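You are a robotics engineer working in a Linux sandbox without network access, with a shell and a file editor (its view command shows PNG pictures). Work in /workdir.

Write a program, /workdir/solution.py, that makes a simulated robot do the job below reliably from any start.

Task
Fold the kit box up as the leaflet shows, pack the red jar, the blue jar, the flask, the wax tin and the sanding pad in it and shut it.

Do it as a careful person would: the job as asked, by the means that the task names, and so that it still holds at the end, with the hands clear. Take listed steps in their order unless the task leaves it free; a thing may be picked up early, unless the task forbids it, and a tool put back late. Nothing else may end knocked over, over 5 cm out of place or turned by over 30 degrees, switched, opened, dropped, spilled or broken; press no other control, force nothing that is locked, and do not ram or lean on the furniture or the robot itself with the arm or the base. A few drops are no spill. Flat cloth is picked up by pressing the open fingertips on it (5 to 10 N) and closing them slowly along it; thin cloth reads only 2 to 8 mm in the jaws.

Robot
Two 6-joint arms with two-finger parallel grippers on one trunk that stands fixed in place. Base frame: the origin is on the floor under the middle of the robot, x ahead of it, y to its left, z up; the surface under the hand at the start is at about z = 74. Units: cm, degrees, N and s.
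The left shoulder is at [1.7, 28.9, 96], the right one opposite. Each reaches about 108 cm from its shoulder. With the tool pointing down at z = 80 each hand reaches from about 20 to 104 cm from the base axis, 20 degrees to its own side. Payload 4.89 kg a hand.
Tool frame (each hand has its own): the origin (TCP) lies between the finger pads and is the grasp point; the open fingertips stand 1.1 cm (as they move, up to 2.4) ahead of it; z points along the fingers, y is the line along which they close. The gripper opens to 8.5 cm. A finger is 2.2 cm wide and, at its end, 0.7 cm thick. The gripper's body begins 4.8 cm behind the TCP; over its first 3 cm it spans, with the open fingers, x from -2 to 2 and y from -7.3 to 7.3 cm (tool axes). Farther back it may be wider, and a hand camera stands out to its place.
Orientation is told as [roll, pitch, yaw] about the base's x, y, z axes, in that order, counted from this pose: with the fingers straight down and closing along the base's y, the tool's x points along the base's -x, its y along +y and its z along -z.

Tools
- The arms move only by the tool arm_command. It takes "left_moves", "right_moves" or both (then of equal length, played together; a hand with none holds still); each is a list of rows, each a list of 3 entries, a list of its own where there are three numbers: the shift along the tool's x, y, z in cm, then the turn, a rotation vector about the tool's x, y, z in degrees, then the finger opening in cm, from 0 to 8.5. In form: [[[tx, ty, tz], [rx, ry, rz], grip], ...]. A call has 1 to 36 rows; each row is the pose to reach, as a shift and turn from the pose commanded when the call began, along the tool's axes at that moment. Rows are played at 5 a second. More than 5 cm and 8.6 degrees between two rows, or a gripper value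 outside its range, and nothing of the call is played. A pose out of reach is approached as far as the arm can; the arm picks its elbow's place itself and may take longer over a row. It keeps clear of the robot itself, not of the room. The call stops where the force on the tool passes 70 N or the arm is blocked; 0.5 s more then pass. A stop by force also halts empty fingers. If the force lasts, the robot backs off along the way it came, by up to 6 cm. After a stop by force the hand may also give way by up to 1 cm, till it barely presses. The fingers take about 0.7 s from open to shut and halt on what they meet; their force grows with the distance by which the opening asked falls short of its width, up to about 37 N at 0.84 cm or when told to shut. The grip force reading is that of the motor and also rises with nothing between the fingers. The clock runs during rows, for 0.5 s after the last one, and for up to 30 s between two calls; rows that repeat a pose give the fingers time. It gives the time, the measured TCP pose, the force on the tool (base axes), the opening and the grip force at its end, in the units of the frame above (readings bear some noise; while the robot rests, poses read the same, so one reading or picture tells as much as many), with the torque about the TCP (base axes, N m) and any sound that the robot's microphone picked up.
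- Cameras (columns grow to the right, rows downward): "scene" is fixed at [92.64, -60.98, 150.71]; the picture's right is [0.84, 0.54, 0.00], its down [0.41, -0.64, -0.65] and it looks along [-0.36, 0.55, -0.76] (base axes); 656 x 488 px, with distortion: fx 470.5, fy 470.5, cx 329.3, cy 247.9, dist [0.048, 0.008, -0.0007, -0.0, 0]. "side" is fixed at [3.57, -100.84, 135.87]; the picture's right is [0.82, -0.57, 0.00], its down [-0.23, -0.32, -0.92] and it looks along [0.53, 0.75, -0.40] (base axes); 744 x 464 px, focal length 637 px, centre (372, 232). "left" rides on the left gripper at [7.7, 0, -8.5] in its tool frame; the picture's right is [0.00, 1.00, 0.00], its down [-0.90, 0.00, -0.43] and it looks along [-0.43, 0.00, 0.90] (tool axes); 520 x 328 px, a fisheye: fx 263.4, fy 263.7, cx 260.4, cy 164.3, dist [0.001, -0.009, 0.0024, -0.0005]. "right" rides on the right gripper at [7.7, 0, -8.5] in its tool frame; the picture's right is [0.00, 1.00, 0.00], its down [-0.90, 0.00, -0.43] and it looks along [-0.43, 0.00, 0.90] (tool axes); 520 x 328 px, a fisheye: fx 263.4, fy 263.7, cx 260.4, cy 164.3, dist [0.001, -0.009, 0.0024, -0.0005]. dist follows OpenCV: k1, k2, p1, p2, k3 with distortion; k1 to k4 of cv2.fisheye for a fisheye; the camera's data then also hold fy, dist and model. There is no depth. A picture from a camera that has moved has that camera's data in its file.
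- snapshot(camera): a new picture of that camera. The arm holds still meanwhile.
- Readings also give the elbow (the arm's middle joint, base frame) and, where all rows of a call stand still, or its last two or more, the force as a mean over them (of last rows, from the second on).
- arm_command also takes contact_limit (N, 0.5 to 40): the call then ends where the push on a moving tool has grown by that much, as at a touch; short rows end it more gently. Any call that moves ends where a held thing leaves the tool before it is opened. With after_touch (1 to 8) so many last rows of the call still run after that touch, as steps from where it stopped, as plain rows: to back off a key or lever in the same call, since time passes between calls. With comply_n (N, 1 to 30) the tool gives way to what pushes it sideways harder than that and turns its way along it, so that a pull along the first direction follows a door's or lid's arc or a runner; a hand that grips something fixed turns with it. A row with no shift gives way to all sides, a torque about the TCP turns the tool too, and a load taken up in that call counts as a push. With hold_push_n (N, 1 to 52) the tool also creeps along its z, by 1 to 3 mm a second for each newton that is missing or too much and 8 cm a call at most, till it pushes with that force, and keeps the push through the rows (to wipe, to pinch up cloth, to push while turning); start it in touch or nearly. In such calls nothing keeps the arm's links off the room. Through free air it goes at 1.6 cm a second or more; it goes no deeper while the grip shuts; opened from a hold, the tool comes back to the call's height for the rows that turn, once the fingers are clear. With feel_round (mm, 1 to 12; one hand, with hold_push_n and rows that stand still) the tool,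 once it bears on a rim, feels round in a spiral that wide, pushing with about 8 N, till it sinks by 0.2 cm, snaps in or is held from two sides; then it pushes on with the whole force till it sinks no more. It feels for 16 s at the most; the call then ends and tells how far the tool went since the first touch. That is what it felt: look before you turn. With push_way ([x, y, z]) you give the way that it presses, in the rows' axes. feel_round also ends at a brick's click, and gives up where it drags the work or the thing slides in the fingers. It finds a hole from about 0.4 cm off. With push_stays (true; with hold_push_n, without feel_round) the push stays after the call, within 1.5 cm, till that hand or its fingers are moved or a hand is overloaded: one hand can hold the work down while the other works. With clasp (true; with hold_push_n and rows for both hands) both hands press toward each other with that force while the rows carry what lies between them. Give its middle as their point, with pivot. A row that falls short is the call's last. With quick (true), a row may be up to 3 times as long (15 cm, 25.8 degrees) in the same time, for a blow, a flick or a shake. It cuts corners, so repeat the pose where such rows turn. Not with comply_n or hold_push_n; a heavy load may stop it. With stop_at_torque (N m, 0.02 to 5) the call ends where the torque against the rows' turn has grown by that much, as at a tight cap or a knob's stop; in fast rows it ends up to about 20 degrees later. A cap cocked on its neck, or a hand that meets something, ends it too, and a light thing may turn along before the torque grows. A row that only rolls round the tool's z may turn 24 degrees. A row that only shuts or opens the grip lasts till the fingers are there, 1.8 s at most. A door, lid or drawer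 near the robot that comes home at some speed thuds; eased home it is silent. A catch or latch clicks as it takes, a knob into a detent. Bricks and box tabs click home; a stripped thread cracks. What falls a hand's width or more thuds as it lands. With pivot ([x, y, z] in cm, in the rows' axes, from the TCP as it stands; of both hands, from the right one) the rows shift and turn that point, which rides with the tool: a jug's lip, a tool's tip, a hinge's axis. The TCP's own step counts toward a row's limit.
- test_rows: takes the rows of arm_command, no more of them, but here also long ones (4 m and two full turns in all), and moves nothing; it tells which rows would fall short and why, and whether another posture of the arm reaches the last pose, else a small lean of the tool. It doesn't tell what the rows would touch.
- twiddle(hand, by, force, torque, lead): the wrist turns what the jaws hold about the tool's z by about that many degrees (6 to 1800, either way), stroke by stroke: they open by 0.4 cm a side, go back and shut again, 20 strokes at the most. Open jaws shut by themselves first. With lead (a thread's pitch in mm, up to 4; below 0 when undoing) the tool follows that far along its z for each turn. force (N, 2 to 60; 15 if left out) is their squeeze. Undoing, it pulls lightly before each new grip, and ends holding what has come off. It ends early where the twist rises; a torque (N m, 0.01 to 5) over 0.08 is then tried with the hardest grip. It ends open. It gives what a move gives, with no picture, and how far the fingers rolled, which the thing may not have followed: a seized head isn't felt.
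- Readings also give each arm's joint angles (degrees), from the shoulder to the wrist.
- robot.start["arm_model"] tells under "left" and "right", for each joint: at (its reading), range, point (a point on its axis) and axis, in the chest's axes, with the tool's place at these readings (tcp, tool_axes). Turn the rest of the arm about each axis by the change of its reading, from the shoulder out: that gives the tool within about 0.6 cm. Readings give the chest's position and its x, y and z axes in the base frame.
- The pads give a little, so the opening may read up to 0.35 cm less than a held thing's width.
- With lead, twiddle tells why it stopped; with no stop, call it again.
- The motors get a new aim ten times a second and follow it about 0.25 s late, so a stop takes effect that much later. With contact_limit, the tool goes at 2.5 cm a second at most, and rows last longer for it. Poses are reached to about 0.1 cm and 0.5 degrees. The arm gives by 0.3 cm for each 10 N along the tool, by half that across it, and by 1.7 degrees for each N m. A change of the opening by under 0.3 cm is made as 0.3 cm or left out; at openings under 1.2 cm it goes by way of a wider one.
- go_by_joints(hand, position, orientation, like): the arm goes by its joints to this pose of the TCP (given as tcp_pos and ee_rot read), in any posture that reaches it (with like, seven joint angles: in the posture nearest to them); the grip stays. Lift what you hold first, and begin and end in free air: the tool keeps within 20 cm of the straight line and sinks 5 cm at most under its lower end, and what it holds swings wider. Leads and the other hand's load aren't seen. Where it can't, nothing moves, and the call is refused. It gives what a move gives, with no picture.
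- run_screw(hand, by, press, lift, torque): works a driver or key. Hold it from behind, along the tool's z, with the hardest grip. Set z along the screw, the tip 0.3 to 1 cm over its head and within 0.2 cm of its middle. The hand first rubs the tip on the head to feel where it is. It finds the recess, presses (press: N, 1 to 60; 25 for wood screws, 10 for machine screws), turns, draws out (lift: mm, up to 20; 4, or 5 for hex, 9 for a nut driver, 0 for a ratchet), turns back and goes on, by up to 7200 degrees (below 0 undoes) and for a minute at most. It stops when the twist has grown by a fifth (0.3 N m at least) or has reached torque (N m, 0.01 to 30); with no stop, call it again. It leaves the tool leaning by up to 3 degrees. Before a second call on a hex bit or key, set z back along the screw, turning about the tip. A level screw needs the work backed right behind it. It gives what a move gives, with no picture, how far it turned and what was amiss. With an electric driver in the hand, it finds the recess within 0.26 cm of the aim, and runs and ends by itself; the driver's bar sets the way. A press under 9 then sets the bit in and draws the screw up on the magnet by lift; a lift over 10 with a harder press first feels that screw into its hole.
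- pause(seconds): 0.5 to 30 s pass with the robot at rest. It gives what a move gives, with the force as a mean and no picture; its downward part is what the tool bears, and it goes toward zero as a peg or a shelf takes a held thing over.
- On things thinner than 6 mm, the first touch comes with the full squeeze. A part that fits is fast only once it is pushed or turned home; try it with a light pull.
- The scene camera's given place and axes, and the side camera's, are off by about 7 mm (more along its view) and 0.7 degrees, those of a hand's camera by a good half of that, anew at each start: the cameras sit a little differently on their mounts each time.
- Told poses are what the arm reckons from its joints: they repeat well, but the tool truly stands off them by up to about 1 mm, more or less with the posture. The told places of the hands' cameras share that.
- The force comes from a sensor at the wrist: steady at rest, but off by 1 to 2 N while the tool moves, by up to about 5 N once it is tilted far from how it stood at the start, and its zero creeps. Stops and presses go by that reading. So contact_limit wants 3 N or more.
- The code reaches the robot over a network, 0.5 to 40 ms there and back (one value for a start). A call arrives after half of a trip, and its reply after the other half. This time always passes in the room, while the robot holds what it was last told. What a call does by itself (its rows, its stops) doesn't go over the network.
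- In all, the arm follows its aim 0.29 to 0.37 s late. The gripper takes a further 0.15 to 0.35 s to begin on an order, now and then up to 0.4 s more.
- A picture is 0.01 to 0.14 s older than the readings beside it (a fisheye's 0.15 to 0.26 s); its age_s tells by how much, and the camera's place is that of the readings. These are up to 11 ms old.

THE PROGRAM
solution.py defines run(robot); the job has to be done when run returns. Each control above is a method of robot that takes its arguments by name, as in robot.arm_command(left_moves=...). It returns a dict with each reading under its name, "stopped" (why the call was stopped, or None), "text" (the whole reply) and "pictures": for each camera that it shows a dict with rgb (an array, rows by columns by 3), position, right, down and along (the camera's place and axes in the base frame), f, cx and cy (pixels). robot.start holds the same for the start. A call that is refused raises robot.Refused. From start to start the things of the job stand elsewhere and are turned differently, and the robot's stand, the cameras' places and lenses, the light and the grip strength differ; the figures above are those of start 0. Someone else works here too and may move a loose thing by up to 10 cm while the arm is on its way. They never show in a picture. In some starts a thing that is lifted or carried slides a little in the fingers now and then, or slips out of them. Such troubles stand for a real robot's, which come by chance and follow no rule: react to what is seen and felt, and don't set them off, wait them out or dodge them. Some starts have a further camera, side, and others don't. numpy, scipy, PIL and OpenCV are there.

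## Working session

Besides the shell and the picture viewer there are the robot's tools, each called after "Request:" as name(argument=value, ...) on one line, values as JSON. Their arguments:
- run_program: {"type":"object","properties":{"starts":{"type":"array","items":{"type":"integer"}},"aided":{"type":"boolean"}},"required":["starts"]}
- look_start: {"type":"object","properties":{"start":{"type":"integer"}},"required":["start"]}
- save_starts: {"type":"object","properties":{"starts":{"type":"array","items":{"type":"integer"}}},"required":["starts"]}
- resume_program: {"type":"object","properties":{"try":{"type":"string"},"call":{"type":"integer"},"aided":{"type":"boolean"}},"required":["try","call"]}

Start 0 reads:
time: 0.0
left_tcp_pos: [54.83, 11.81, 98.67]
left_ee_rot: [0.0, -0.1, 0.0]
left_ft_force: [0.0, 0.0, 0.0]
left_moment: [0.0, 0.0, 0.0]
left_finger_gap: 8.51
left_finger_force: 0.1
left_joint angles: [18.3, 12.8, 0.0, 99.0, 111.9, 90.0, 18.3]
left_elbow: [14.7, 38.4, 137.4]
right_tcp_pos: [64.62, -37.73, 101.82]
right_ee_rot: [-0.1, -0.1, 0.0]
right_ft_force: [0.0, 0.0, 0.0]
right_moment: [0.0, 0.0, 0.0]
right_finger_gap: 8.51
right_finger_force: 0.0
right_joint angles: [-8.9, 13.2, 0.0, 93.7, 106.9, 90.1, -9.0]
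right_elbow: [15.68, -42.82, 137.4]
chest position: [0.01, 0.01, 96.0]
chest axes: [[1.0, -0.0002, 0.0], [0.0002, 1.0, 0.0], [0.0, 0.0, 1.0]]
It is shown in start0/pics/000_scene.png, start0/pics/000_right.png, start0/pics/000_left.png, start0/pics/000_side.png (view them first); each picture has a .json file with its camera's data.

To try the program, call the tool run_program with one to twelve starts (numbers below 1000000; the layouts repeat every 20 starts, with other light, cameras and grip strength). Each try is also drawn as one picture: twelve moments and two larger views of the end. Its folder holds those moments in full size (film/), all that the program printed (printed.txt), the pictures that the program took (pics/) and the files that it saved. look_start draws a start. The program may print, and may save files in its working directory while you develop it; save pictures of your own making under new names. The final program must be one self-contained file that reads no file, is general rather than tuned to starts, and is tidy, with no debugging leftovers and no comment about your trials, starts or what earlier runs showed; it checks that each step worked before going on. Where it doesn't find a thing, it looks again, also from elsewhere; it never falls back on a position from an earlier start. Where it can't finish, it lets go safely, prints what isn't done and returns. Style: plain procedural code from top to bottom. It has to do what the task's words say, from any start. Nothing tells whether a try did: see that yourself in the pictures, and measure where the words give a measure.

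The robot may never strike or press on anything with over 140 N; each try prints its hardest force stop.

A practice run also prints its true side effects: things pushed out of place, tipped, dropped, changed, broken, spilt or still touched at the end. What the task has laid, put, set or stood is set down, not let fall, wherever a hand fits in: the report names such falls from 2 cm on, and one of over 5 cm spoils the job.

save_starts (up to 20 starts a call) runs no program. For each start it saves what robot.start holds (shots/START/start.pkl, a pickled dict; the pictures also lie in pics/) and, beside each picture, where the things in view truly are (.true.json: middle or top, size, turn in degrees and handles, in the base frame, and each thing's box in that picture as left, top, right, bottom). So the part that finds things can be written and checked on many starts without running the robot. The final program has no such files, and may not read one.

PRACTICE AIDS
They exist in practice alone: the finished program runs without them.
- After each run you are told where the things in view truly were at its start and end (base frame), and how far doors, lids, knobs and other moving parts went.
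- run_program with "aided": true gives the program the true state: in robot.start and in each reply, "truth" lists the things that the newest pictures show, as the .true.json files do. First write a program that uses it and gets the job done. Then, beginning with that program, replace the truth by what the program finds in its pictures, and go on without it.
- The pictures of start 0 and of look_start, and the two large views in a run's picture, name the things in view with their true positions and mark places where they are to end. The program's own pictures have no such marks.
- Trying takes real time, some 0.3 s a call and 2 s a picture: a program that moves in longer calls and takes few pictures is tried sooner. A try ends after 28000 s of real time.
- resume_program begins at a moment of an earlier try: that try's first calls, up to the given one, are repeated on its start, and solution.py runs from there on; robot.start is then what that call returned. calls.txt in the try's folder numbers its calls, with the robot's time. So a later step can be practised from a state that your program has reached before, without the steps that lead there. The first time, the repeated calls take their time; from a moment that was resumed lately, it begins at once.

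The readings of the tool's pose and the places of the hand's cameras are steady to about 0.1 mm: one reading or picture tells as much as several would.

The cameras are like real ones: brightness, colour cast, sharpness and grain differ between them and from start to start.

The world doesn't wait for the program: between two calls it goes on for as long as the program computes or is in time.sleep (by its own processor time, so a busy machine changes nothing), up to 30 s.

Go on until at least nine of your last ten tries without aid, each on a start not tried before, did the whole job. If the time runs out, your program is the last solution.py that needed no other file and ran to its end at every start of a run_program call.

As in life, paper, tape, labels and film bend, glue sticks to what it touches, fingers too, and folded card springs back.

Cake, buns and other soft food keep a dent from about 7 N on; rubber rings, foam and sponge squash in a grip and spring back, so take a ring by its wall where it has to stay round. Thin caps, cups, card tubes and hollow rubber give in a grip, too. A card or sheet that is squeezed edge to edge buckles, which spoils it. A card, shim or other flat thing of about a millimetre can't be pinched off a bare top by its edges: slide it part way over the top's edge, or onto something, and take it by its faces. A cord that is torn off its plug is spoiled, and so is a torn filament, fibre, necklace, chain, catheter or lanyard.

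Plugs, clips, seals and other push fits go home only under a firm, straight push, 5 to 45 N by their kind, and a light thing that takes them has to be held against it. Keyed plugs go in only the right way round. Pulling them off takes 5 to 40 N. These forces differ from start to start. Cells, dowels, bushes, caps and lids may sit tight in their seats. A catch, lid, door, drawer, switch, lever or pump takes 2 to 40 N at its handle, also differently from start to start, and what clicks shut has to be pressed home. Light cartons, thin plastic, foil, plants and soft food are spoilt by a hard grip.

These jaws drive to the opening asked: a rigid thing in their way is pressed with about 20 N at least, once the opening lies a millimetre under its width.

```bash
cd /workdir; ls -laR . | head -50; nproc; free -g; python3 -c "import cv2, numpy, scipy; print(cv2.__version__, numpy.__version__, scipy.__version__)"
```

```text
.:
total 16
drwxr-xr-x  4 agent agent 4096 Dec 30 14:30 .
drwxr-xr-x 22 root  root  4096 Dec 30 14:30 ..
drwxr-xr-x  2 agent agent 4096 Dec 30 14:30 pics
drwxr-xr-x  3 agent agent 4096 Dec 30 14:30 start0

./pics:
total 8
drwxr-xr-x 2 agent agent 4096 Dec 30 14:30 .
drwxr-xr-x 4 agent agent 4096 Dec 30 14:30 ..

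./start0:
total 12
drwxr-xr-x 3 agent agent 4096 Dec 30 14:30 .
drwxr-xr-x 4 agent agent 4096 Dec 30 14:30 ..
drwxr-xr-x 2 agent agent 4096 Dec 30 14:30 pics

./start0/pics:
total 1532
drwxr-xr-x 2 agent agent   4096 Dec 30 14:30 .
drwxr-xr-x 3 agent agent   4096 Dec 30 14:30 ..
-rw-r--r-- 1 agent agent    265 Jan  1  1970 000_left.json
-rw-r--r-- 1 agent agent 271933 Jan  1  1970 000_left.png
-rw-r--r-- 1 agent agent    270 Jan  1  1970 000_right.json
-rw-r--r-- 1 agent agent 246590 Jan  1  1970 000_right.png
-rw-r--r-- 1 agent agent    270 Jan  1  1970 000_scene.json
-rw-r--r-- 1 agent agent 521912 Jan  1  1970 000_scene.png
-rw-r--r-- 1 agent agent    195 Jan  1  1970 000_side.json
-rw-r--r-- 1 agent agent 492867 Jan  1  1970 000_side.png
2
               total        used        free      shared  buff/cache   available
Mem:               3           0           3           0           0           3
Swap:              0           0           0
4.12.0 2.3.5 1.16.1
```

View /workdir/start0/pics/000_scene.png

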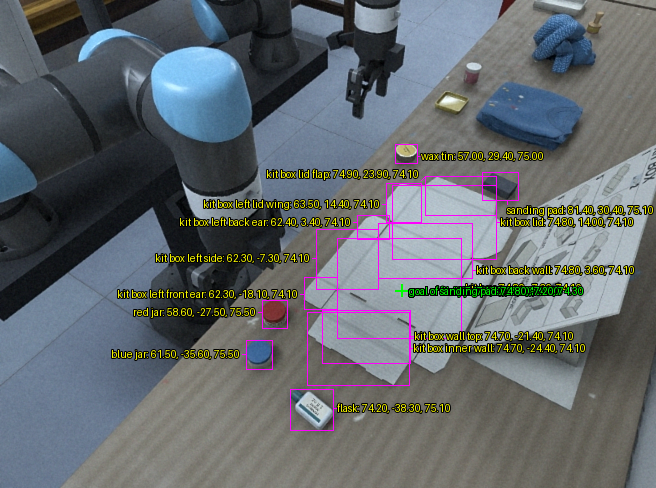

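View /workdir/start0/pics/000_right.png

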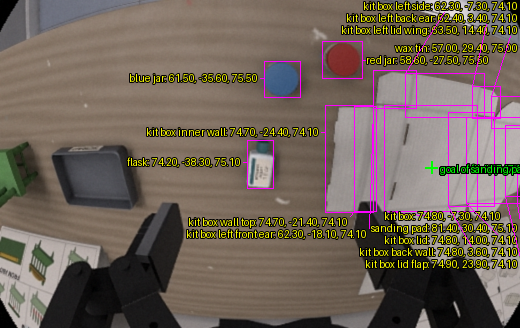

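View /workdir/start0/pics/000_left.png

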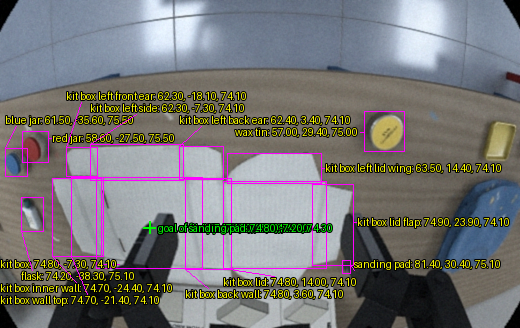

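View /workdir/start0/pics/000_side.png

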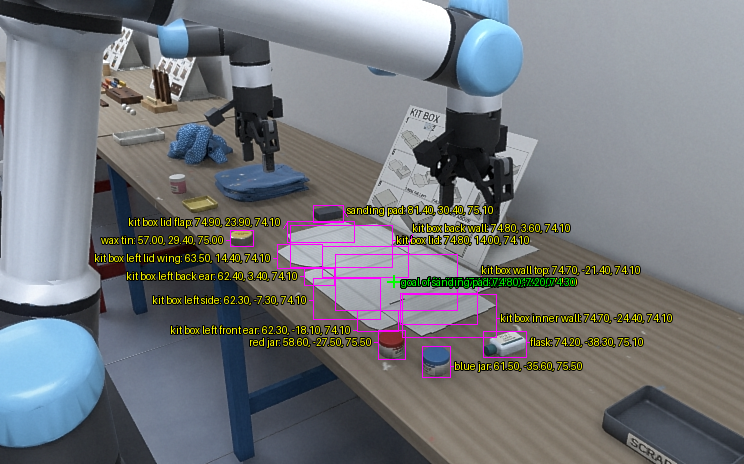

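Request:
save_starts(starts=[0,1,2,3,4,5,6,7,8,9,10,11,12,13,14,15,16,17,18,19])

```text
shots/0: start.pkl, pics/000_scene.true.json, pics/000_right.true.json, pics/000_left.true.json, pics/000_side.true.json
shots/1: start.pkl, pics/000_scene.true.json, pics/000_right.true.json, pics/000_left.true.json, pics/000_side.true.json
shots/2: start.pkl, pics/000_scene.true.json, pics/000_right.true.json, pics/000_left.true.json, pics/000_side.true.json
shots/3: start.pkl, pics/000_scene.true.json, pics/000_right.true.json, pics/000_left.true.json, pics/000_side.true.json
shots/4: start.pkl, pics/000_scene.true.json, pics/000_right.true.json, pics/000_left.true.json, pics/000_side.true.json
shots/5: start.pkl, pics/000_scene.true.json, pics/000_right.true.json, pics/000_left.true.json, pics/000_side.true.json
shots/6: start.pkl, pics/000_scene.true.json, pics/000_right.true.json, pics/000_left.true.json, pics/000_side.true.json
shots/7: start.pkl, pics/000_scene.true.json, pics/000_right.true.json, pics/000_left.true.json, pics/000_side.true.json
shots/8: start.pkl, pics/000_scene.true.json, pics/000_right.true.json, pics/000_left.true.json, pics/000_side.true.json
shots/9: start.pkl, pics/000_scene.true.json, pics/000_right.true.json, pics/000_left.true.json, pics/000_side.true.json
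shots/10: start.pkl, pics/000_scene.true.json, pics/000_right.true.json, pics/000_left.true.json, pics/000_side.true.json
shots/11: start.pkl, pics/000_scene.true.json, pics/000_right.true.json, pics/000_left.true.json, pics/000_side.true.json
shots/12: start.pkl, pics/000_scene.true.json, pics/000_right.true.json, pics/000_left.true.json, pics/000_side.true.json
shots/13: start.pkl, pics/000_scene.true.json, pics/000_right.true.json, pics/000_left.true.json, pics/000_side.true.json
shots/14: start.pkl, pics/000_scene.true.json, pics/000_right.true.json, pics/000_left.true.json, pics/000_side.true.json
shots/15: start.pkl, pics/000_scene.true.json, pics/000_right.true.json, pics/000_left.true.json, pics/000_side.true.json
shots/16: start.pkl, pics/000_scene.true.json, pics/000_right.true.json, pics/000_left.true.json, pics/000_side.true.json
shots/17: start.pkl, pics/000_scene.true.json, pics/000_right.true.json, pics/000_left.true.json, pics/000_side.true.json
shots/18: start.pkl, pics/000_scene.true.json, pics/000_right.true.json, pics/000_left.true.json, pics/000_side.true.json
shots/19: start.pkl, pics/000_scene.true.json, pics/000_right.true.json, pics/000_left.true.json, pics/000_side.true.json
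```

```bash
cd /workdir; cat start0/pics/*.json; ls -R shots | head -40
```

```text
{"position": [47.2, 11.8, 107.15], "right": [-0.0004, 1.0, -0.0003], "down": [0.9025, 0.0005, 0.4306], "along": [0.4306, -0.0, -0.9025], "f": 263.4, "cx": 260.4, "cy": 164.3, "fy": 263.7, "dist": [0.001, -0.009, 0.0024, -0.0005], "model": "fisheye", "age_s": 0.187}{"position": [56.93, -37.75, 110.2], "right": [-0.0001, 1.0, -0.0025], "down": [0.9027, 0.0013, 0.4304], "along": [0.4304, -0.0023, -0.9027], "f": 263.4, "cx": 260.4, "cy": 164.3, "fy": 263.7, "dist": [0.001, -0.009, 0.0024, -0.0005], "model": "fisheye", "age_s": 0.212}{"position": [92.64, -60.98, 150.71], "right": [0.8386, 0.5447, 0.0], "down": [0.4131, -0.6359, -0.6519], "along": [-0.3551, 0.5467, -0.7583], "f": 470.5, "cx": 329.3, "cy": 247.9, "fy": 470.5, "dist": [0.048, 0.008, -0.0007, -0.0, 0], "model": "radial", "age_s": 0.066}{"position": [3.57, -100.84, 135.87], "right": [0.8182, -0.5749, 0.0], "down": [-0.2277, -0.324, -0.9182], "along": [0.5279, 0.7513, -0.396], "f": 637.4, "cx": 372.0, "cy": 232.0, "age_s": 0.077}shots:
0
1
10
11
12
13
14
15
16
17
18
19
2
3
4
5
6
7
8
9

shots/0:
pics
start.pkl

shots/0/pics:
000_left.json
000_left.png
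000_left.true.json
000_right.json
000_right.png
000_right.true.json
000_scene.json
000_scene.png
000_scene.true.json
000_side.json
000_side.png
000_side.true.json
```

```bash
cd /workdir; cat shots/0/pics/000_scene.true.json | python3 -m json.tool --compact | head -c 6000; echo; python3 -c "
import pickle
d=pickle.load(open('shots/0/start.pkl','rb'))
for k,v in d.items():
    if k=='pictures':
        for c,p in v.items(): print(c,{a:(b if a!='rgb' else b.shape) for a,b in p.items()})
    else: print(k,v)
"
```

```text
{"time_s":0.0,"things":[{"name":"kit box","centre":[74.8,-7.3,74.1],"size":[19.3,16.3,0.3],"yaw":0.0,"tilt":0,"foot_top_z":[74.0,74.3],"box":[337,238,461,338]},{"name":"red jar","centre":[58.6,-27.5,75.5],"size":[4.4,4.4,3.0],"yaw":41.0,"tilt":0,"foot_top_z":[74.0,77.0],"box":[262,300,287,328]},{"name":"kit box inside","top":[74.8,-7.2,74.3],"size":[16.6,12.6],"yaw":0.0},{"name":"blue jar","centre":[61.5,-35.6,75.5],"size":[4.4,4.4,3.0],"yaw":-115.0,"tilt":0,"foot_top_z":[74.0,77.0],"box":[246,340,272,369]},{"name":"flask","centre":[74.2,-38.3,75.1],"size":[7.3,3.6,2.2],"yaw":174.0,"tilt":0,"foot_top_z":[74.0,76.2],"box":[290,389,333,430]},{"name":"wax tin","centre":[57.0,29.4,75.0],"size":[5.4,5.4,2.0],"yaw":-39.0,"tilt":0,"foot_top_z":[74.0,76.0],"box":[395,144,417,163]},{"name":"sanding pad","centre":[81.4,30.4,75.1],"size":[6.6,4.2,2.2],"yaw":173.0,"tilt":0,"foot_top_z":[74.0,76.2],"box":[482,172,518,200]},{"name":"kit box left lid wing","centre":[63.5,14.4,74.1],"handles":[[61.7,15.7,74.1]],"moves":"turns","axis":[0.0,1.0,0.0],"pivot":[65.6,14.0,74.1],"now":0.0,"shut_open":[90.0,0.0],"box":[386,183,421,222]},{"name":"kit box left back ear","centre":[62.4,3.4,74.1],"handles":[[63.5,5.7,74.1]],"moves":"turns","axis":[1.0,0.0,0.0],"pivot":[62.3,0.5,74.1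],"now":0.0,"shut_open":[90.0,0.0],"box":[357,215,389,239]},{"name":"kit box lid","centre":[74.8,14.0,74.1],"moves":"turns","axis":[1.0,0.0,0.0],"pivot":[74.8,6.3,74.1],"now":0.0,"shut_open":[90.0,0.0],"box":[392,185,496,259]},{"name":"kit box left side","centre":[62.3,-7.3,74.1],"moves":"turns","axis":[0.0,1.0,0.0],"pivot":[65.1,-7.3,74.1],"now":0.0,"shut_open":[90.0,0.0],"box":[316,229,378,289]},{"name":"kit box inner wall","centre":[74.7,-24.4,74.1],"handles":[[74.7,-26.3,74.1]],"moves":"turns","axis":[-1.0,0.0,0.0],"pivot":[74.7,-21.7,74.1],"now":-0.0,"shut_open":[90.0,0.0],"box":[307,312,409,385]},{"name":"kit box back wall","centre":[74.8,3.6,74.1],"moves":"turns","axis":[1.0,0.0,0.0],"pivot":[74.8,0.8,74.1],"now":-0.0,"shut_open":[90.0,0.0],"box":[378,223,472,278]},{"name":"kit box wall top","centre":[74.7,-21.4,74.1],"moves":"turns","axis":[-1.0,0.0,0.0],"pivot":[74.7,-21.0,74.1],"now":-0.0,"shut_open":[90.0,0.0],"box":[322,310,410,363]},{"name":"kit box lid flap","centre":[74.9,23.9,74.1],"handles":[[74.9,25.5,74.1]],"moves":"turns","axis":[1.0,0.0,0.0],"pivot":[74.8,21.6,74.1],"now":0.0,"shut_open":[90.0,0.0],"box":[425,176,496,215]},{"name":"kit box left front ear","centre":[62.3,-18.1,74.1],"handles":[[63.4,-20.3,74.1]],"moves":"turns","axis":[-1.0,0.0,0.0],"pivot":[62.3,-15.1,74.1],"now":-0.0,"shut_open":[90.0,0.0],"box":[304,277,337,309]}]}

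stopped None
text time: 0.0
left_tcp_pos: [54.83, 11.81, 98.67]
left_ee_rot: [0.0, -0.1, 0.0]
left_ft_force: [0.0, 0.0, 0.0]
left_moment: [0.0, 0.0, 0.0]
left_finger_gap: 8.51
left_finger_force: 0.1
left_joint angles: [18.3, 12.8, 0.0, 99.0, 111.9, 90.0, 18.3]
left_elbow: [14.7, 38.4, 137.4]
right_tcp_pos: [64.62, -37.73, 101.82]
right_ee_rot: [-0.1, -0.1, 0.0]
right_ft_force: [0.0, 0.0, 0.0]
right_moment: [0.0, 0.0, 0.0]
right_finger_gap: 8.51
right_finger_force: 0.0
right_joint angles: [-8.9, 13.2, 0.0, 93.7, 106.9, 90.1, -9.0]
right_elbow: [15.68, -42.82, 137.4]
chest position: [0.01, 0.01, 96.0]
chest axes: [[1.0, -0.0002, 0.0], [0.0002, 1.0, 0.0], [0.0, 0.0, 1.0]]
time 0.0
left_tcp_pos [54.83, 11.81, 98.67]
left_ee_rot [0.0, -0.1, 0.0]
left_ft_force [0.0, 0.0, 0.0]
left_moment [0.0, 0.0, 0.0]
left_finger_gap 8.51
left_finger_force 0.1
left_joint angles [18.3, 12.8, 0.0, 99.0, 111.9, 90.0, 18.3]
left_elbow [14.7, 38.4, 137.4]
right_tcp_pos [64.62, -37.73, 101.82]
right_ee_rot [-0.1, -0.1, 0.0]
right_ft_force [0.0, 0.0, 0.0]
right_moment [0.0, 0.0, 0.0]
right_finger_gap 8.51
right_finger_force 0.0
right_joint angles [-8.9, 13.2, 0.0, 93.7, 106.9, 90.1, -9.0]
right_elbow [15.68, -42.82, 137.4]
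chest position [0.01, 0.01, 96.0]
chest axes [[1.0, -0.0002, 0.0], [0.0002, 1.0, 0.0], [0.0, 0.0, 1.0]]
scene {'position': array([ 92.64, -60.98, 150.71]), 'right': array([0.8386, 0.5447, 0.    ]), 'down': array([ 0.4131, -0.6359, -0.6519]), 'along': array([-0.3551,  0.5467, -0.7583]), 'f': 470.5, 'cx': 329.3, 'cy': 247.9, 'fy': 470.5, 'dist': array([ 0.048 ,  0.008 , -0.0007, -0.    ,  0.    ]), 'model': 'radial', 'age_s': 0.066, 'rgb': (488, 656, 3)}
right {'position': array([ 56.93, -37.75, 110.2 ]), 'right': array([-1.0e-04,  1.0e+00, -2.5e-03]), 'down': array([0.9027, 0.0013, 0.4304]), 'along': array([ 0.4304, -0.0023, -0.9027]), 'f': 263.4, 'cx': 260.4, 'cy': 164.3, 'fy': 263.7, 'dist': array([ 0.001 , -0.009 ,  0.0024, -0.0005]), 'model': 'fisheye', 'age_s': 0.212, 'rgb': (328, 520, 3)}
left {'position': array([ 47.2 ,  11.8 , 107.15]), 'right': array([-4.e-04,  1.e+00, -3.e-04]), 'down': array([9.025e-01, 5.000e-04, 4.306e-01]), 'along': array([ 0.4306, -0.    , -0.9025]), 'f': 263.4, 'cx': 260.4, 'cy': 164.3, 'fy': 263.7, 'dist': array([ 0.001 , -0.009 ,  0.0024, -0.0005]), 'model': 'fisheye', 'age_s': 0.187, 'rgb': (328, 520, 3)}
side {'position': array([   3.57, -100.84,  135.87]), 'right': array([ 0.8182, -0.5749,  0.    ]), 'down': array([-0.2277, -0.324 , -0.9182]), 'along': array([ 0.5279,  0.7513, -0.396 ]), 'f': 637.4, 'cx': 372.0, 'cy': 232.0, 'age_s': 0.077, 'rgb': (464, 744, 3)}
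arm_model {'left': {'at': [18.25, 12.81, 0.0, 99.04, 111.92, 90.03, 18.26], 'range': [[-170.0, 170.0], [-95.0, 112.0], [0.0, 0.0], [2.0, 164.0], [-66.0, 273.0], [-170.0, 170.0], [-175.0, 175.0]], 'point': [[6.0, 42.0, 0.0], [1.68, 28.89, 0.0], [1.68, 28.89, 0.0], [14.73, 38.38, 41.44], [49.28, 26.99, 26.85], [45.31, 14.93, 26.85], [54.82, 11.8, 16.86]], 'axis': [[0.0, 0.0, -1.0], [0.3132, 0.9497, 0.0], [0.0, 0.0, 0.0], [0.3132, 0.9497, 0.0], [-0.3132, -0.9497, 0.0], [0.9497, -0.3132, 0.0012], [-0.0013, -0.0002, 1.0]], 'slides': [False, False, False, False, False, False, False], 'tcp': [54.83, 11.8, 2.66], 'tool_axes': [[-1.0, -0.0002, -0.0013], [-0.0002, 1.0, 0.0002], [0.0013, 0.0002, -1.0]]}, 'right': {'at': [-8.95, 13.19, 0.0, 93.67, 106.94, 90.12, -8.96], 'range': [[-170.0, 170.0], [-95.0, 112.0], [0.0, 0.0], [2.0, 164.0], [-66.0, 273.0], [-170.0, 170.0], [-175.0, 175.0]], 'point': [[6.0, -42.0, 0.0], [8.15, -28.37, 0.0], [8.15, -28.37, 0.0], [15.69, -42.82, 41.38], [52.75, -48.65, 30.0], [54.72, -36.11, 30.0], [64.61, -37.69, 20.02]], 'axis': [[0.0, 0.0, 1.0], [0.1555, 0.9878, 0.0], [0.0, 0.0, 0.0], [0.1555, 0.9878, 0.0], [-0.1555, -0.9878, 0.0], [-0.9878, 0.1555, -0.0013], [0.001, -0.0022, -1.0]], 'slides': [False, False, False, False, False, False, False], 'tcp': [64.63, -37.72, 5.81], 'tool_axes': [[-1.0, -0.0001, -0.001], [-0.0001, 1.0, -0.0022], [0.001, -0.0022, -1.0]]}}
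```

```bash
cd /workdir; python3 -c "
import cv2,numpy as np
ims=[cv2.imread(f'shots/{i}/pics/000_scene.png') for i in range(20)]
print([i.shape for i in ims])
ims=[cv2.resize(i,(492,366)) for i in ims]
for k in range(2):
  rows=[np.hstack(ims[k*12+r*4:k*12+r*4+4]) for r in range(3) if k*12+r*4<20]
  cv2.imwrite(f'/tmp/m{k}.png',np.vstack(rows))
"
```

```text
[(488, 656, 3), (488, 656, 3), (488, 656, 3), (488, 656, 3), (488, 656, 3), (488, 656, 3), (488, 656, 3), (488, 656, 3), (488, 656, 3), (488, 656, 3), (488, 656, 3), (488, 656, 3), (488, 656, 3), (488, 656, 3), (488, 656, 3), (488, 656, 3), (488, 656, 3), (488, 656, 3), (488, 656, 3), (488, 656, 3)]
```

View /tmp/m0.png

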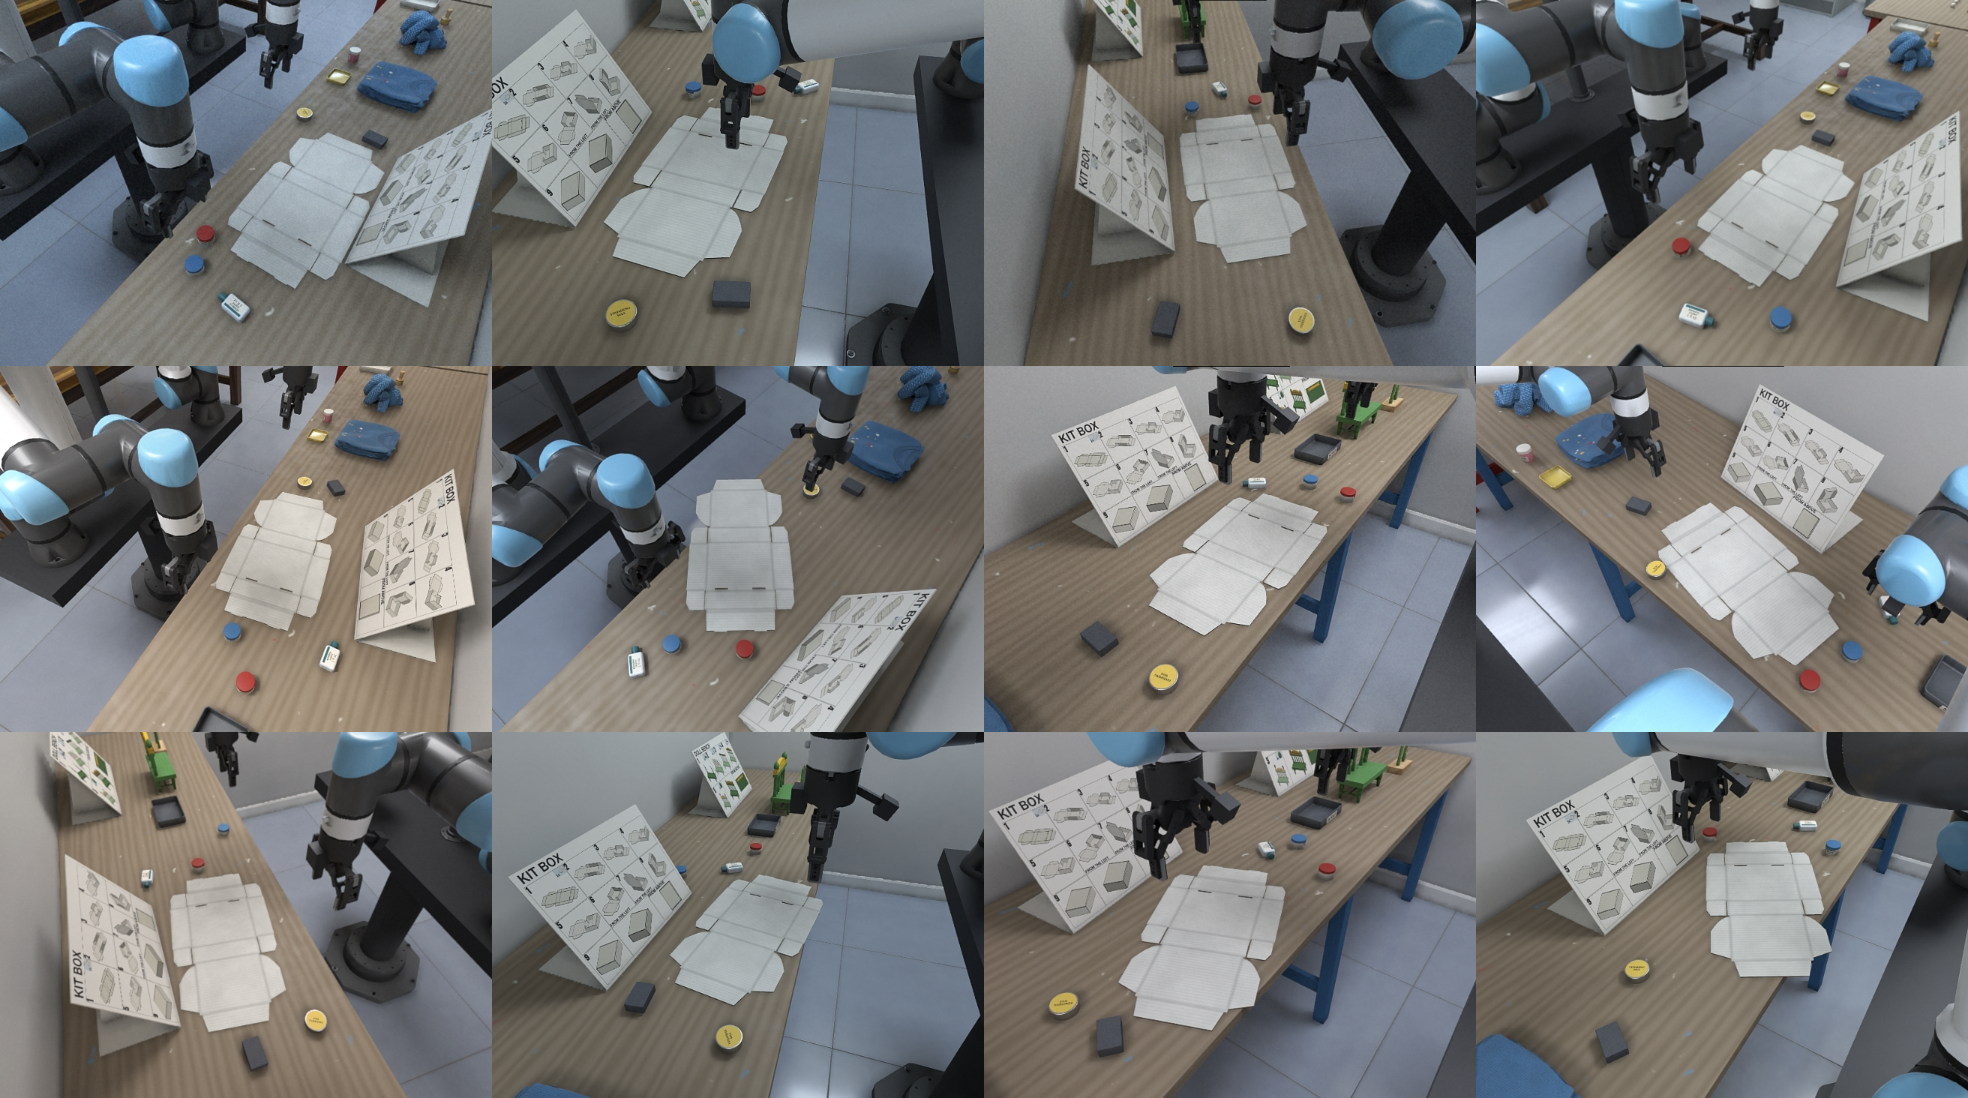

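View /tmp/m1.png

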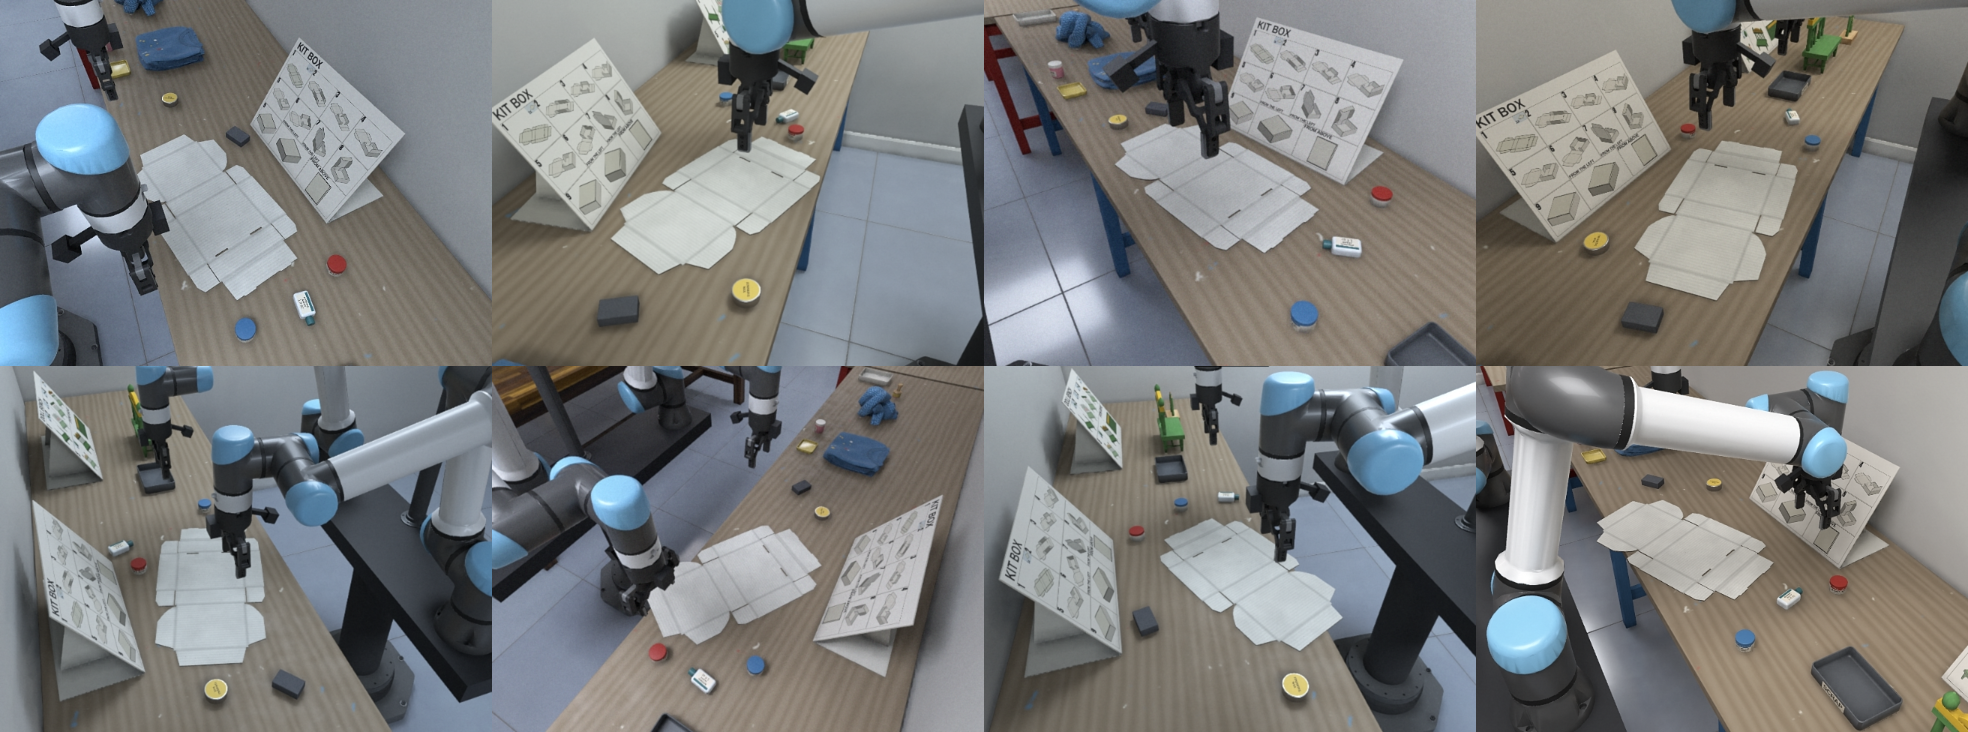

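```bash
cd /workdir; python3 -c "
import json,glob,pickle
for i in range(20):
    T={}
    for f in glob.glob(f'shots/{i}/pics/*.true.json'):
        for t in json.load(open(f))['things']: T[t['name']]=t
    d=pickle.load(open(f'shots/{i}/start.pkl','rb'))
    print(i,'box',T['kit box']['centre'],T['kit box']['size'],T['kit box']['yaw'],'in',T['kit box inside']['size'], 'lid',T['kit box lid']['centre'][:2],'L',d['left_tcp_pos'],'R',d['right_tcp_pos'],d['chest position'])
    print('    ',' '.join(f\"{n}:{T[n]['centre'][:2]},{T[n]['yaw']:.0f}\" for n in ['red jar','blue jar','flask','wax tin','sanding pad'] if n in T), [T[n]['size'] for n in ['red jar','blue jar','flask','wax tin','sanding pad'] if n in T] if i<4 else '')
"
```

```text
0 box [74.8, -7.3, 74.1] [19.3, 16.3, 0.3] 0.0 in [16.6, 12.6] lid [74.8, 14.0] L [54.83, 11.81, 98.67] R [64.62, -37.73, 101.82] [0.01, 0.01, 96.0]
     red jar:[58.6, -27.5],41 blue jar:[61.5, -35.6],-115 flask:[74.2, -38.3],174 wax tin:[57.0, 29.4],-39 sanding pad:[81.4, 30.4],173 [[4.4, 4.4, 3.0], [4.4, 4.4, 3.0], [7.3, 3.6, 2.2], [5.4, 5.4, 2.0], [6.6, 4.2, 2.2]]
1 box [64.6, -5.5, 74.1] [19.3, 16.3, 0.3] -7.0 in [16.6, 12.6] lid [67.4, 15.7] L [54.36, 13.76, 99.0] R [57.44, -32.24, 106.34] [-0.02, 0.02, 96.0]
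     red jar:[59.2, -33.4],49 blue jar:[77.0, -31.5],126 flask:[46.6, -39.8],41 wax tin:[69.4, 39.1],-144 sanding pad:[52.0, 31.2],-171 [[4.4, 4.4, 3.0], [4.4, 4.4, 3.0], [7.3, 3.6, 2.2], [5.4, 5.4, 2.0], [6.6, 4.2, 2.2]]
2 box [64.9, -7.9, 74.1] [19.3, 16.3, 0.3] 0.0 in [16.6, 12.6] lid [64.9, 13.4] L [60.21, 18.49, 108.03] R [71.4, -36.1, 99.26] [-0.02, -0.01, 96.02]
     red jar:[53.6, -31.9],-5 blue jar:[74.5, -32.0],148 flask:[63.7, -41.5],104 wax tin:[59.8, 42.1],55 sanding pad:[87.1, 36.9],71 [[4.4, 4.4, 3.0], [4.4, 4.4, 3.0], [7.3, 3.6, 2.2], [5.4, 5.4, 2.0], [6.6, 4.2, 2.2]]
3 box [73.9, -4.6, 74.1] [19.3, 16.3, 0.3] 1.0 in [16.6, 12.6] lid [73.6, 16.7] L [50.92, 23.45, 101.74] R [68.55, -33.16, 106.67] [-0.0, -0.0, 95.99]
     red jar:[62.1, -27.2],17 blue jar:[91.2, -28.6],-21 flask:[76.5, -38.5],17 wax tin:[60.6, 43.4],-139 sanding pad:[70.5, 35.8],-177 [[4.4, 4.4, 3.0], [4.4, 4.4, 3.0], [7.3, 3.6, 2.2], [5.4, 5.4, 2.0], [6.6, 4.2, 2.2]]
4 box [64.1, -16.1, 74.1] [19.3, 16.3, 0.3] 6.0 in [16.6, 12.6] lid [61.7, 5.1] L [54.41, 13.45, 105.11] R [55.93, -43.41, 100.09] [-0.01, -0.02, 96.0]
     red jar:[71.6, -51.8],-97 blue jar:[62.8, -42.1],-24 flask:[87.5, -36.3],89 wax tin:[58.6, 23.8],-99 sanding pad:[70.1, 26.2],132 Traceback (most recent call last):
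  File "<string>", line 8, in <module>
    print(i,'box',T['kit box']['centre'],T['kit box']['size'],T['kit box']['yaw'],'in',T['kit box inside']['size'], 'lid',T['kit box lid']['centre'][:2],'L',d['left_tcp_pos'],'R',d['right_tcp_pos'],d['chest position'])
                                                                                                                          ~^^^^^^^^^^^^^^^
KeyError: 'kit box lid'
```

```bash
cd /workdir; python3 -c "
import json,glob,pickle
for i in range(5,20):
    T={}
    for f in glob.glob(f'shots/{i}/pics/*.true.json'):
        for t in json.load(open(f))['things']: T[t['name']]=t
    d=pickle.load(open(f'shots/{i}/start.pkl','rb'))
    print(i,'box',T['kit box']['centre'],T['kit box']['size'],T['kit box']['yaw'], 'lid',T.get('kit box lid',{'centre':[0,0]})['centre'][:2],'L',d['left_tcp_pos'],'R',d['right_tcp_pos'])
    print('    ',' '.join(f\"{n}:{T[n]['centre'][:2]},{T[n]['yaw']:.0f}\" for n in ['red jar','blue jar','flask','wax tin','sanding pad'] if n in T))
N={}
for f in glob.glob(f'shots/*/pics/*.true.json'):
    for t in json.load(open(f))['things']: N[t['name']]=N.get(t['name'],0)+1
print(N)
"
python3 -c "
import cv2
im=cv2.imread('/workdir/shots/14/pics/000_scene.png')[10:260,310:570]
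im2=cv2.imread('/workdir/shots/15/pics/000_scene.png')[60:330,0:270]
import numpy as np
cv2.imwrite('/tmp/a.png',np.hstack([cv2.resize(im,(900,900),interpolation=cv2.INTER_CUBIC),cv2.resize(im2,(900,900),interpolation=cv2.INTER_CUBIC)]))"
```

```text
5 box [56.5, -0.1, 74.1] [19.3, 16.3, 0.3] 39.0 lid [0, 0] L [64.99, 22.06, 98.72] R [51.7, -21.69, 98.41]
     red jar:[73.0, -19.2],83 blue jar:[57.5, -29.6],149 flask:[53.2, -38.0],142 wax tin:[58.0, 36.3],-137 sanding pad:[68.1, 46.2],179
6 box [63.1, -9.9, 74.1] [19.3, 16.3, 0.3] 2.0 lid [62.3, 11.4] L [55.3, 9.16, 106.0] R [52.3, -38.21, 101.67]
     red jar:[50.9, -40.8],-33 blue jar:[63.4, -41.3],65 flask:[77.8, -31.4],37 wax tin:[53.8, 35.7],13 sanding pad:[70.5, 36.4],175
7 box [70.9, 10.2, 74.1] [19.3, 16.3, 0.3] 171.0 lid [67.4, -10.8] L [63.63, 31.15, 100.02] R [69.33, -31.27, 99.8]
     red jar:[56.7, -26.3],-143 blue jar:[68.8, -29.6],160 flask:[85.2, -30.9],-137 wax tin:[54.4, 21.3],-173 sanding pad:[66.8, 42.7],109
8 box [78.1, 3.2, 74.1] [19.3, 16.3, 0.3] -9.0 lid [81.6, 24.2] L [60.36, 27.71, 106.25] R [64.19, -26.8, 103.36]
     red jar:[78.3, -22.6],-61 blue jar:[64.0, -38.3],-74 flask:[96.3, -22.5],76 wax tin:[65.6, 42.1],-30 sanding pad:[82.3, 44.0],-90
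9 box [68.3, -9.6, 74.1] [19.3, 16.3, 0.3] -9.0 lid [71.6, 11.5] L [53.14, 17.87, 107.36] R [57.13, -36.77, 103.39]
     red jar:[79.5, -46.0],32 blue jar:[99.4, -22.0],107 flask:[83.9, -30.4],32 wax tin:[64.2, 33.4],-56 sanding pad:[85.9, 29.1],-84
10 box [71.4, 6.6, 74.1] [19.3, 16.3, 0.3] 24.0 lid [62.8, 26.1] L [57.44, 31.41, 106.62] R [57.7, -18.91, 101.21]
     red jar:[57.4, -23.1],62 blue jar:[71.7, -32.8],-41 flask:[76.7, -23.7],142 wax tin:[76.4, 46.8],46 sanding pad:[64.4, 46.3],-39
11 box [54.3, -17.5, 74.1] [19.3, 16.3, 0.3] 33.0 lid [42.8, 0.5] L [55.38, 8.46, 104.2] R [59.88, -44.69, 104.69]
     red jar:[78.2, -28.4],-38 blue jar:[43.1, -41.5],146 flask:[55.5, -49.4],31 wax tin:[61.8, 25.9],-150 sanding pad:[54.7, 41.5],150
12 box [75.0, -7.3, 74.1] [19.3, 16.3, 0.3] 13.0 lid [70.2, 13.5] L [58.62, 17.74, 105.36] R [55.62, -26.39, 103.46]
     red jar:[95.5, -30.1],-11 blue jar:[69.7, -35.6],-93 flask:[84.0, -36.3],-97 wax tin:[75.1, 43.7],149 sanding pad:[89.9, 19.2],115
13 box [68.3, -7.0, 74.1] [19.3, 16.3, 0.3] -22.0 lid [76.3, 12.8] L [59.23, 14.78, 101.63] R [69.04, -35.27, 99.69]
     red jar:[60.3, -31.7],115 blue jar:[86.4, -45.5],144 flask:[65.2, -40.7],56 wax tin:[56.4, 26.6],110 sanding pad:[76.2, 37.3],-153
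14 box [68.9, -11.2, 74.1] [19.3, 16.3, 0.3] 12.0 lid [64.4, 9.6] L [62.36, 13.43, 101.99] R [49.37, -33.41, 107.42]
     red jar:[95.3, -33.6],84 blue jar:[60.6, -48.1],-128 flask:[77.6, -39.7],138 wax tin:[57.7, 29.9],-100 sanding pad:[70.5, 30.8],131
15 box [56.6, 5.5, 74.1] [19.3, 16.3, 0.3] 8.0 lid [53.6, 26.6] L [51.35, 22.46, 105.89] R [52.71, -19.13, 103.42]
     red jar:[78.9, -11.1],-65 blue jar:[43.4, -20.9],48 flask:[54.0, -33.6],-57 wax tin:[74.2, 36.6],115 sanding pad:[54.6, 47.4],-166
16 box [56.7, -5.1, 74.1] [19.3, 16.3, 0.3] -16.0 lid [62.7, 15.3] L [58.51, 22.22, 101.51] R [63.79, -25.65, 98.29]
     red jar:[76.2, -12.0],152 blue jar:[49.7, -34.8],137 flask:[79.6, -22.8],-163 wax tin:[67.4, 35.2],92 sanding pad:[51.2, 39.0],129
17 box [74.2, -7.7, 74.1] [19.3, 16.3, 0.3] 149.0 lid [63.3, -26.1] L [62.62, 13.63, 99.49] R [65.79, -39.35, 97.45]
     red jar:[65.7, -45.0],147 blue jar:[89.1, -35.0],-56 flask:[78.9, -44.6],174 wax tin:[83.5, 25.9],105 sanding pad:[71.4, 35.3],64
18 box [61.4, -6.5, 74.1] [19.3, 16.3, 0.3] 27.0 lid [51.8, 12.5] L [58.39, 18.52, 99.11] R [60.02, -38.59, 97.69]
     red jar:[86.0, -23.1],-26 blue jar:[71.0, -36.3],-31 flask:[54.3, -38.6],165 wax tin:[57.4, 35.5],87 sanding pad:[85.5, 11.5],104
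19 box [52.5, -6.4, 74.1] [19.3, 16.3, 0.3] 25.0 lid [43.5, 12.9] L [54.58, 12.79, 103.86] R [67.56, -35.24, 99.75]
     red jar:[77.8, -36.9],-26 blue jar:[47.6, -42.0],-63 flask:[64.9, -34.7],17 wax tin:[72.5, 22.9],-51 sanding pad:[55.0, 34.5],128
{'kit box': 80, 'red jar': 80, 'kit box inside': 80, 'blue jar': 80, 'flask': 80, 'wax tin': 80, 'sanding pad': 80, 'kit box left lid wing': 68, 'kit box left back ear': 44, 'kit box inner wall': 72, 'kit box lid flap': 72, 'kit box wall top': 72, 'kit box lid': 76, 'kit box front wall': 60, 'kit box left front ear': 56, 'kit box back wall': 56, 'kit box left side': 36, 'kit box right back ear': 20, 'kit box right lid wing': 36, 'kit box right side': 20, 'kit box right front ear': 24, 'scrap tray': 8}
```

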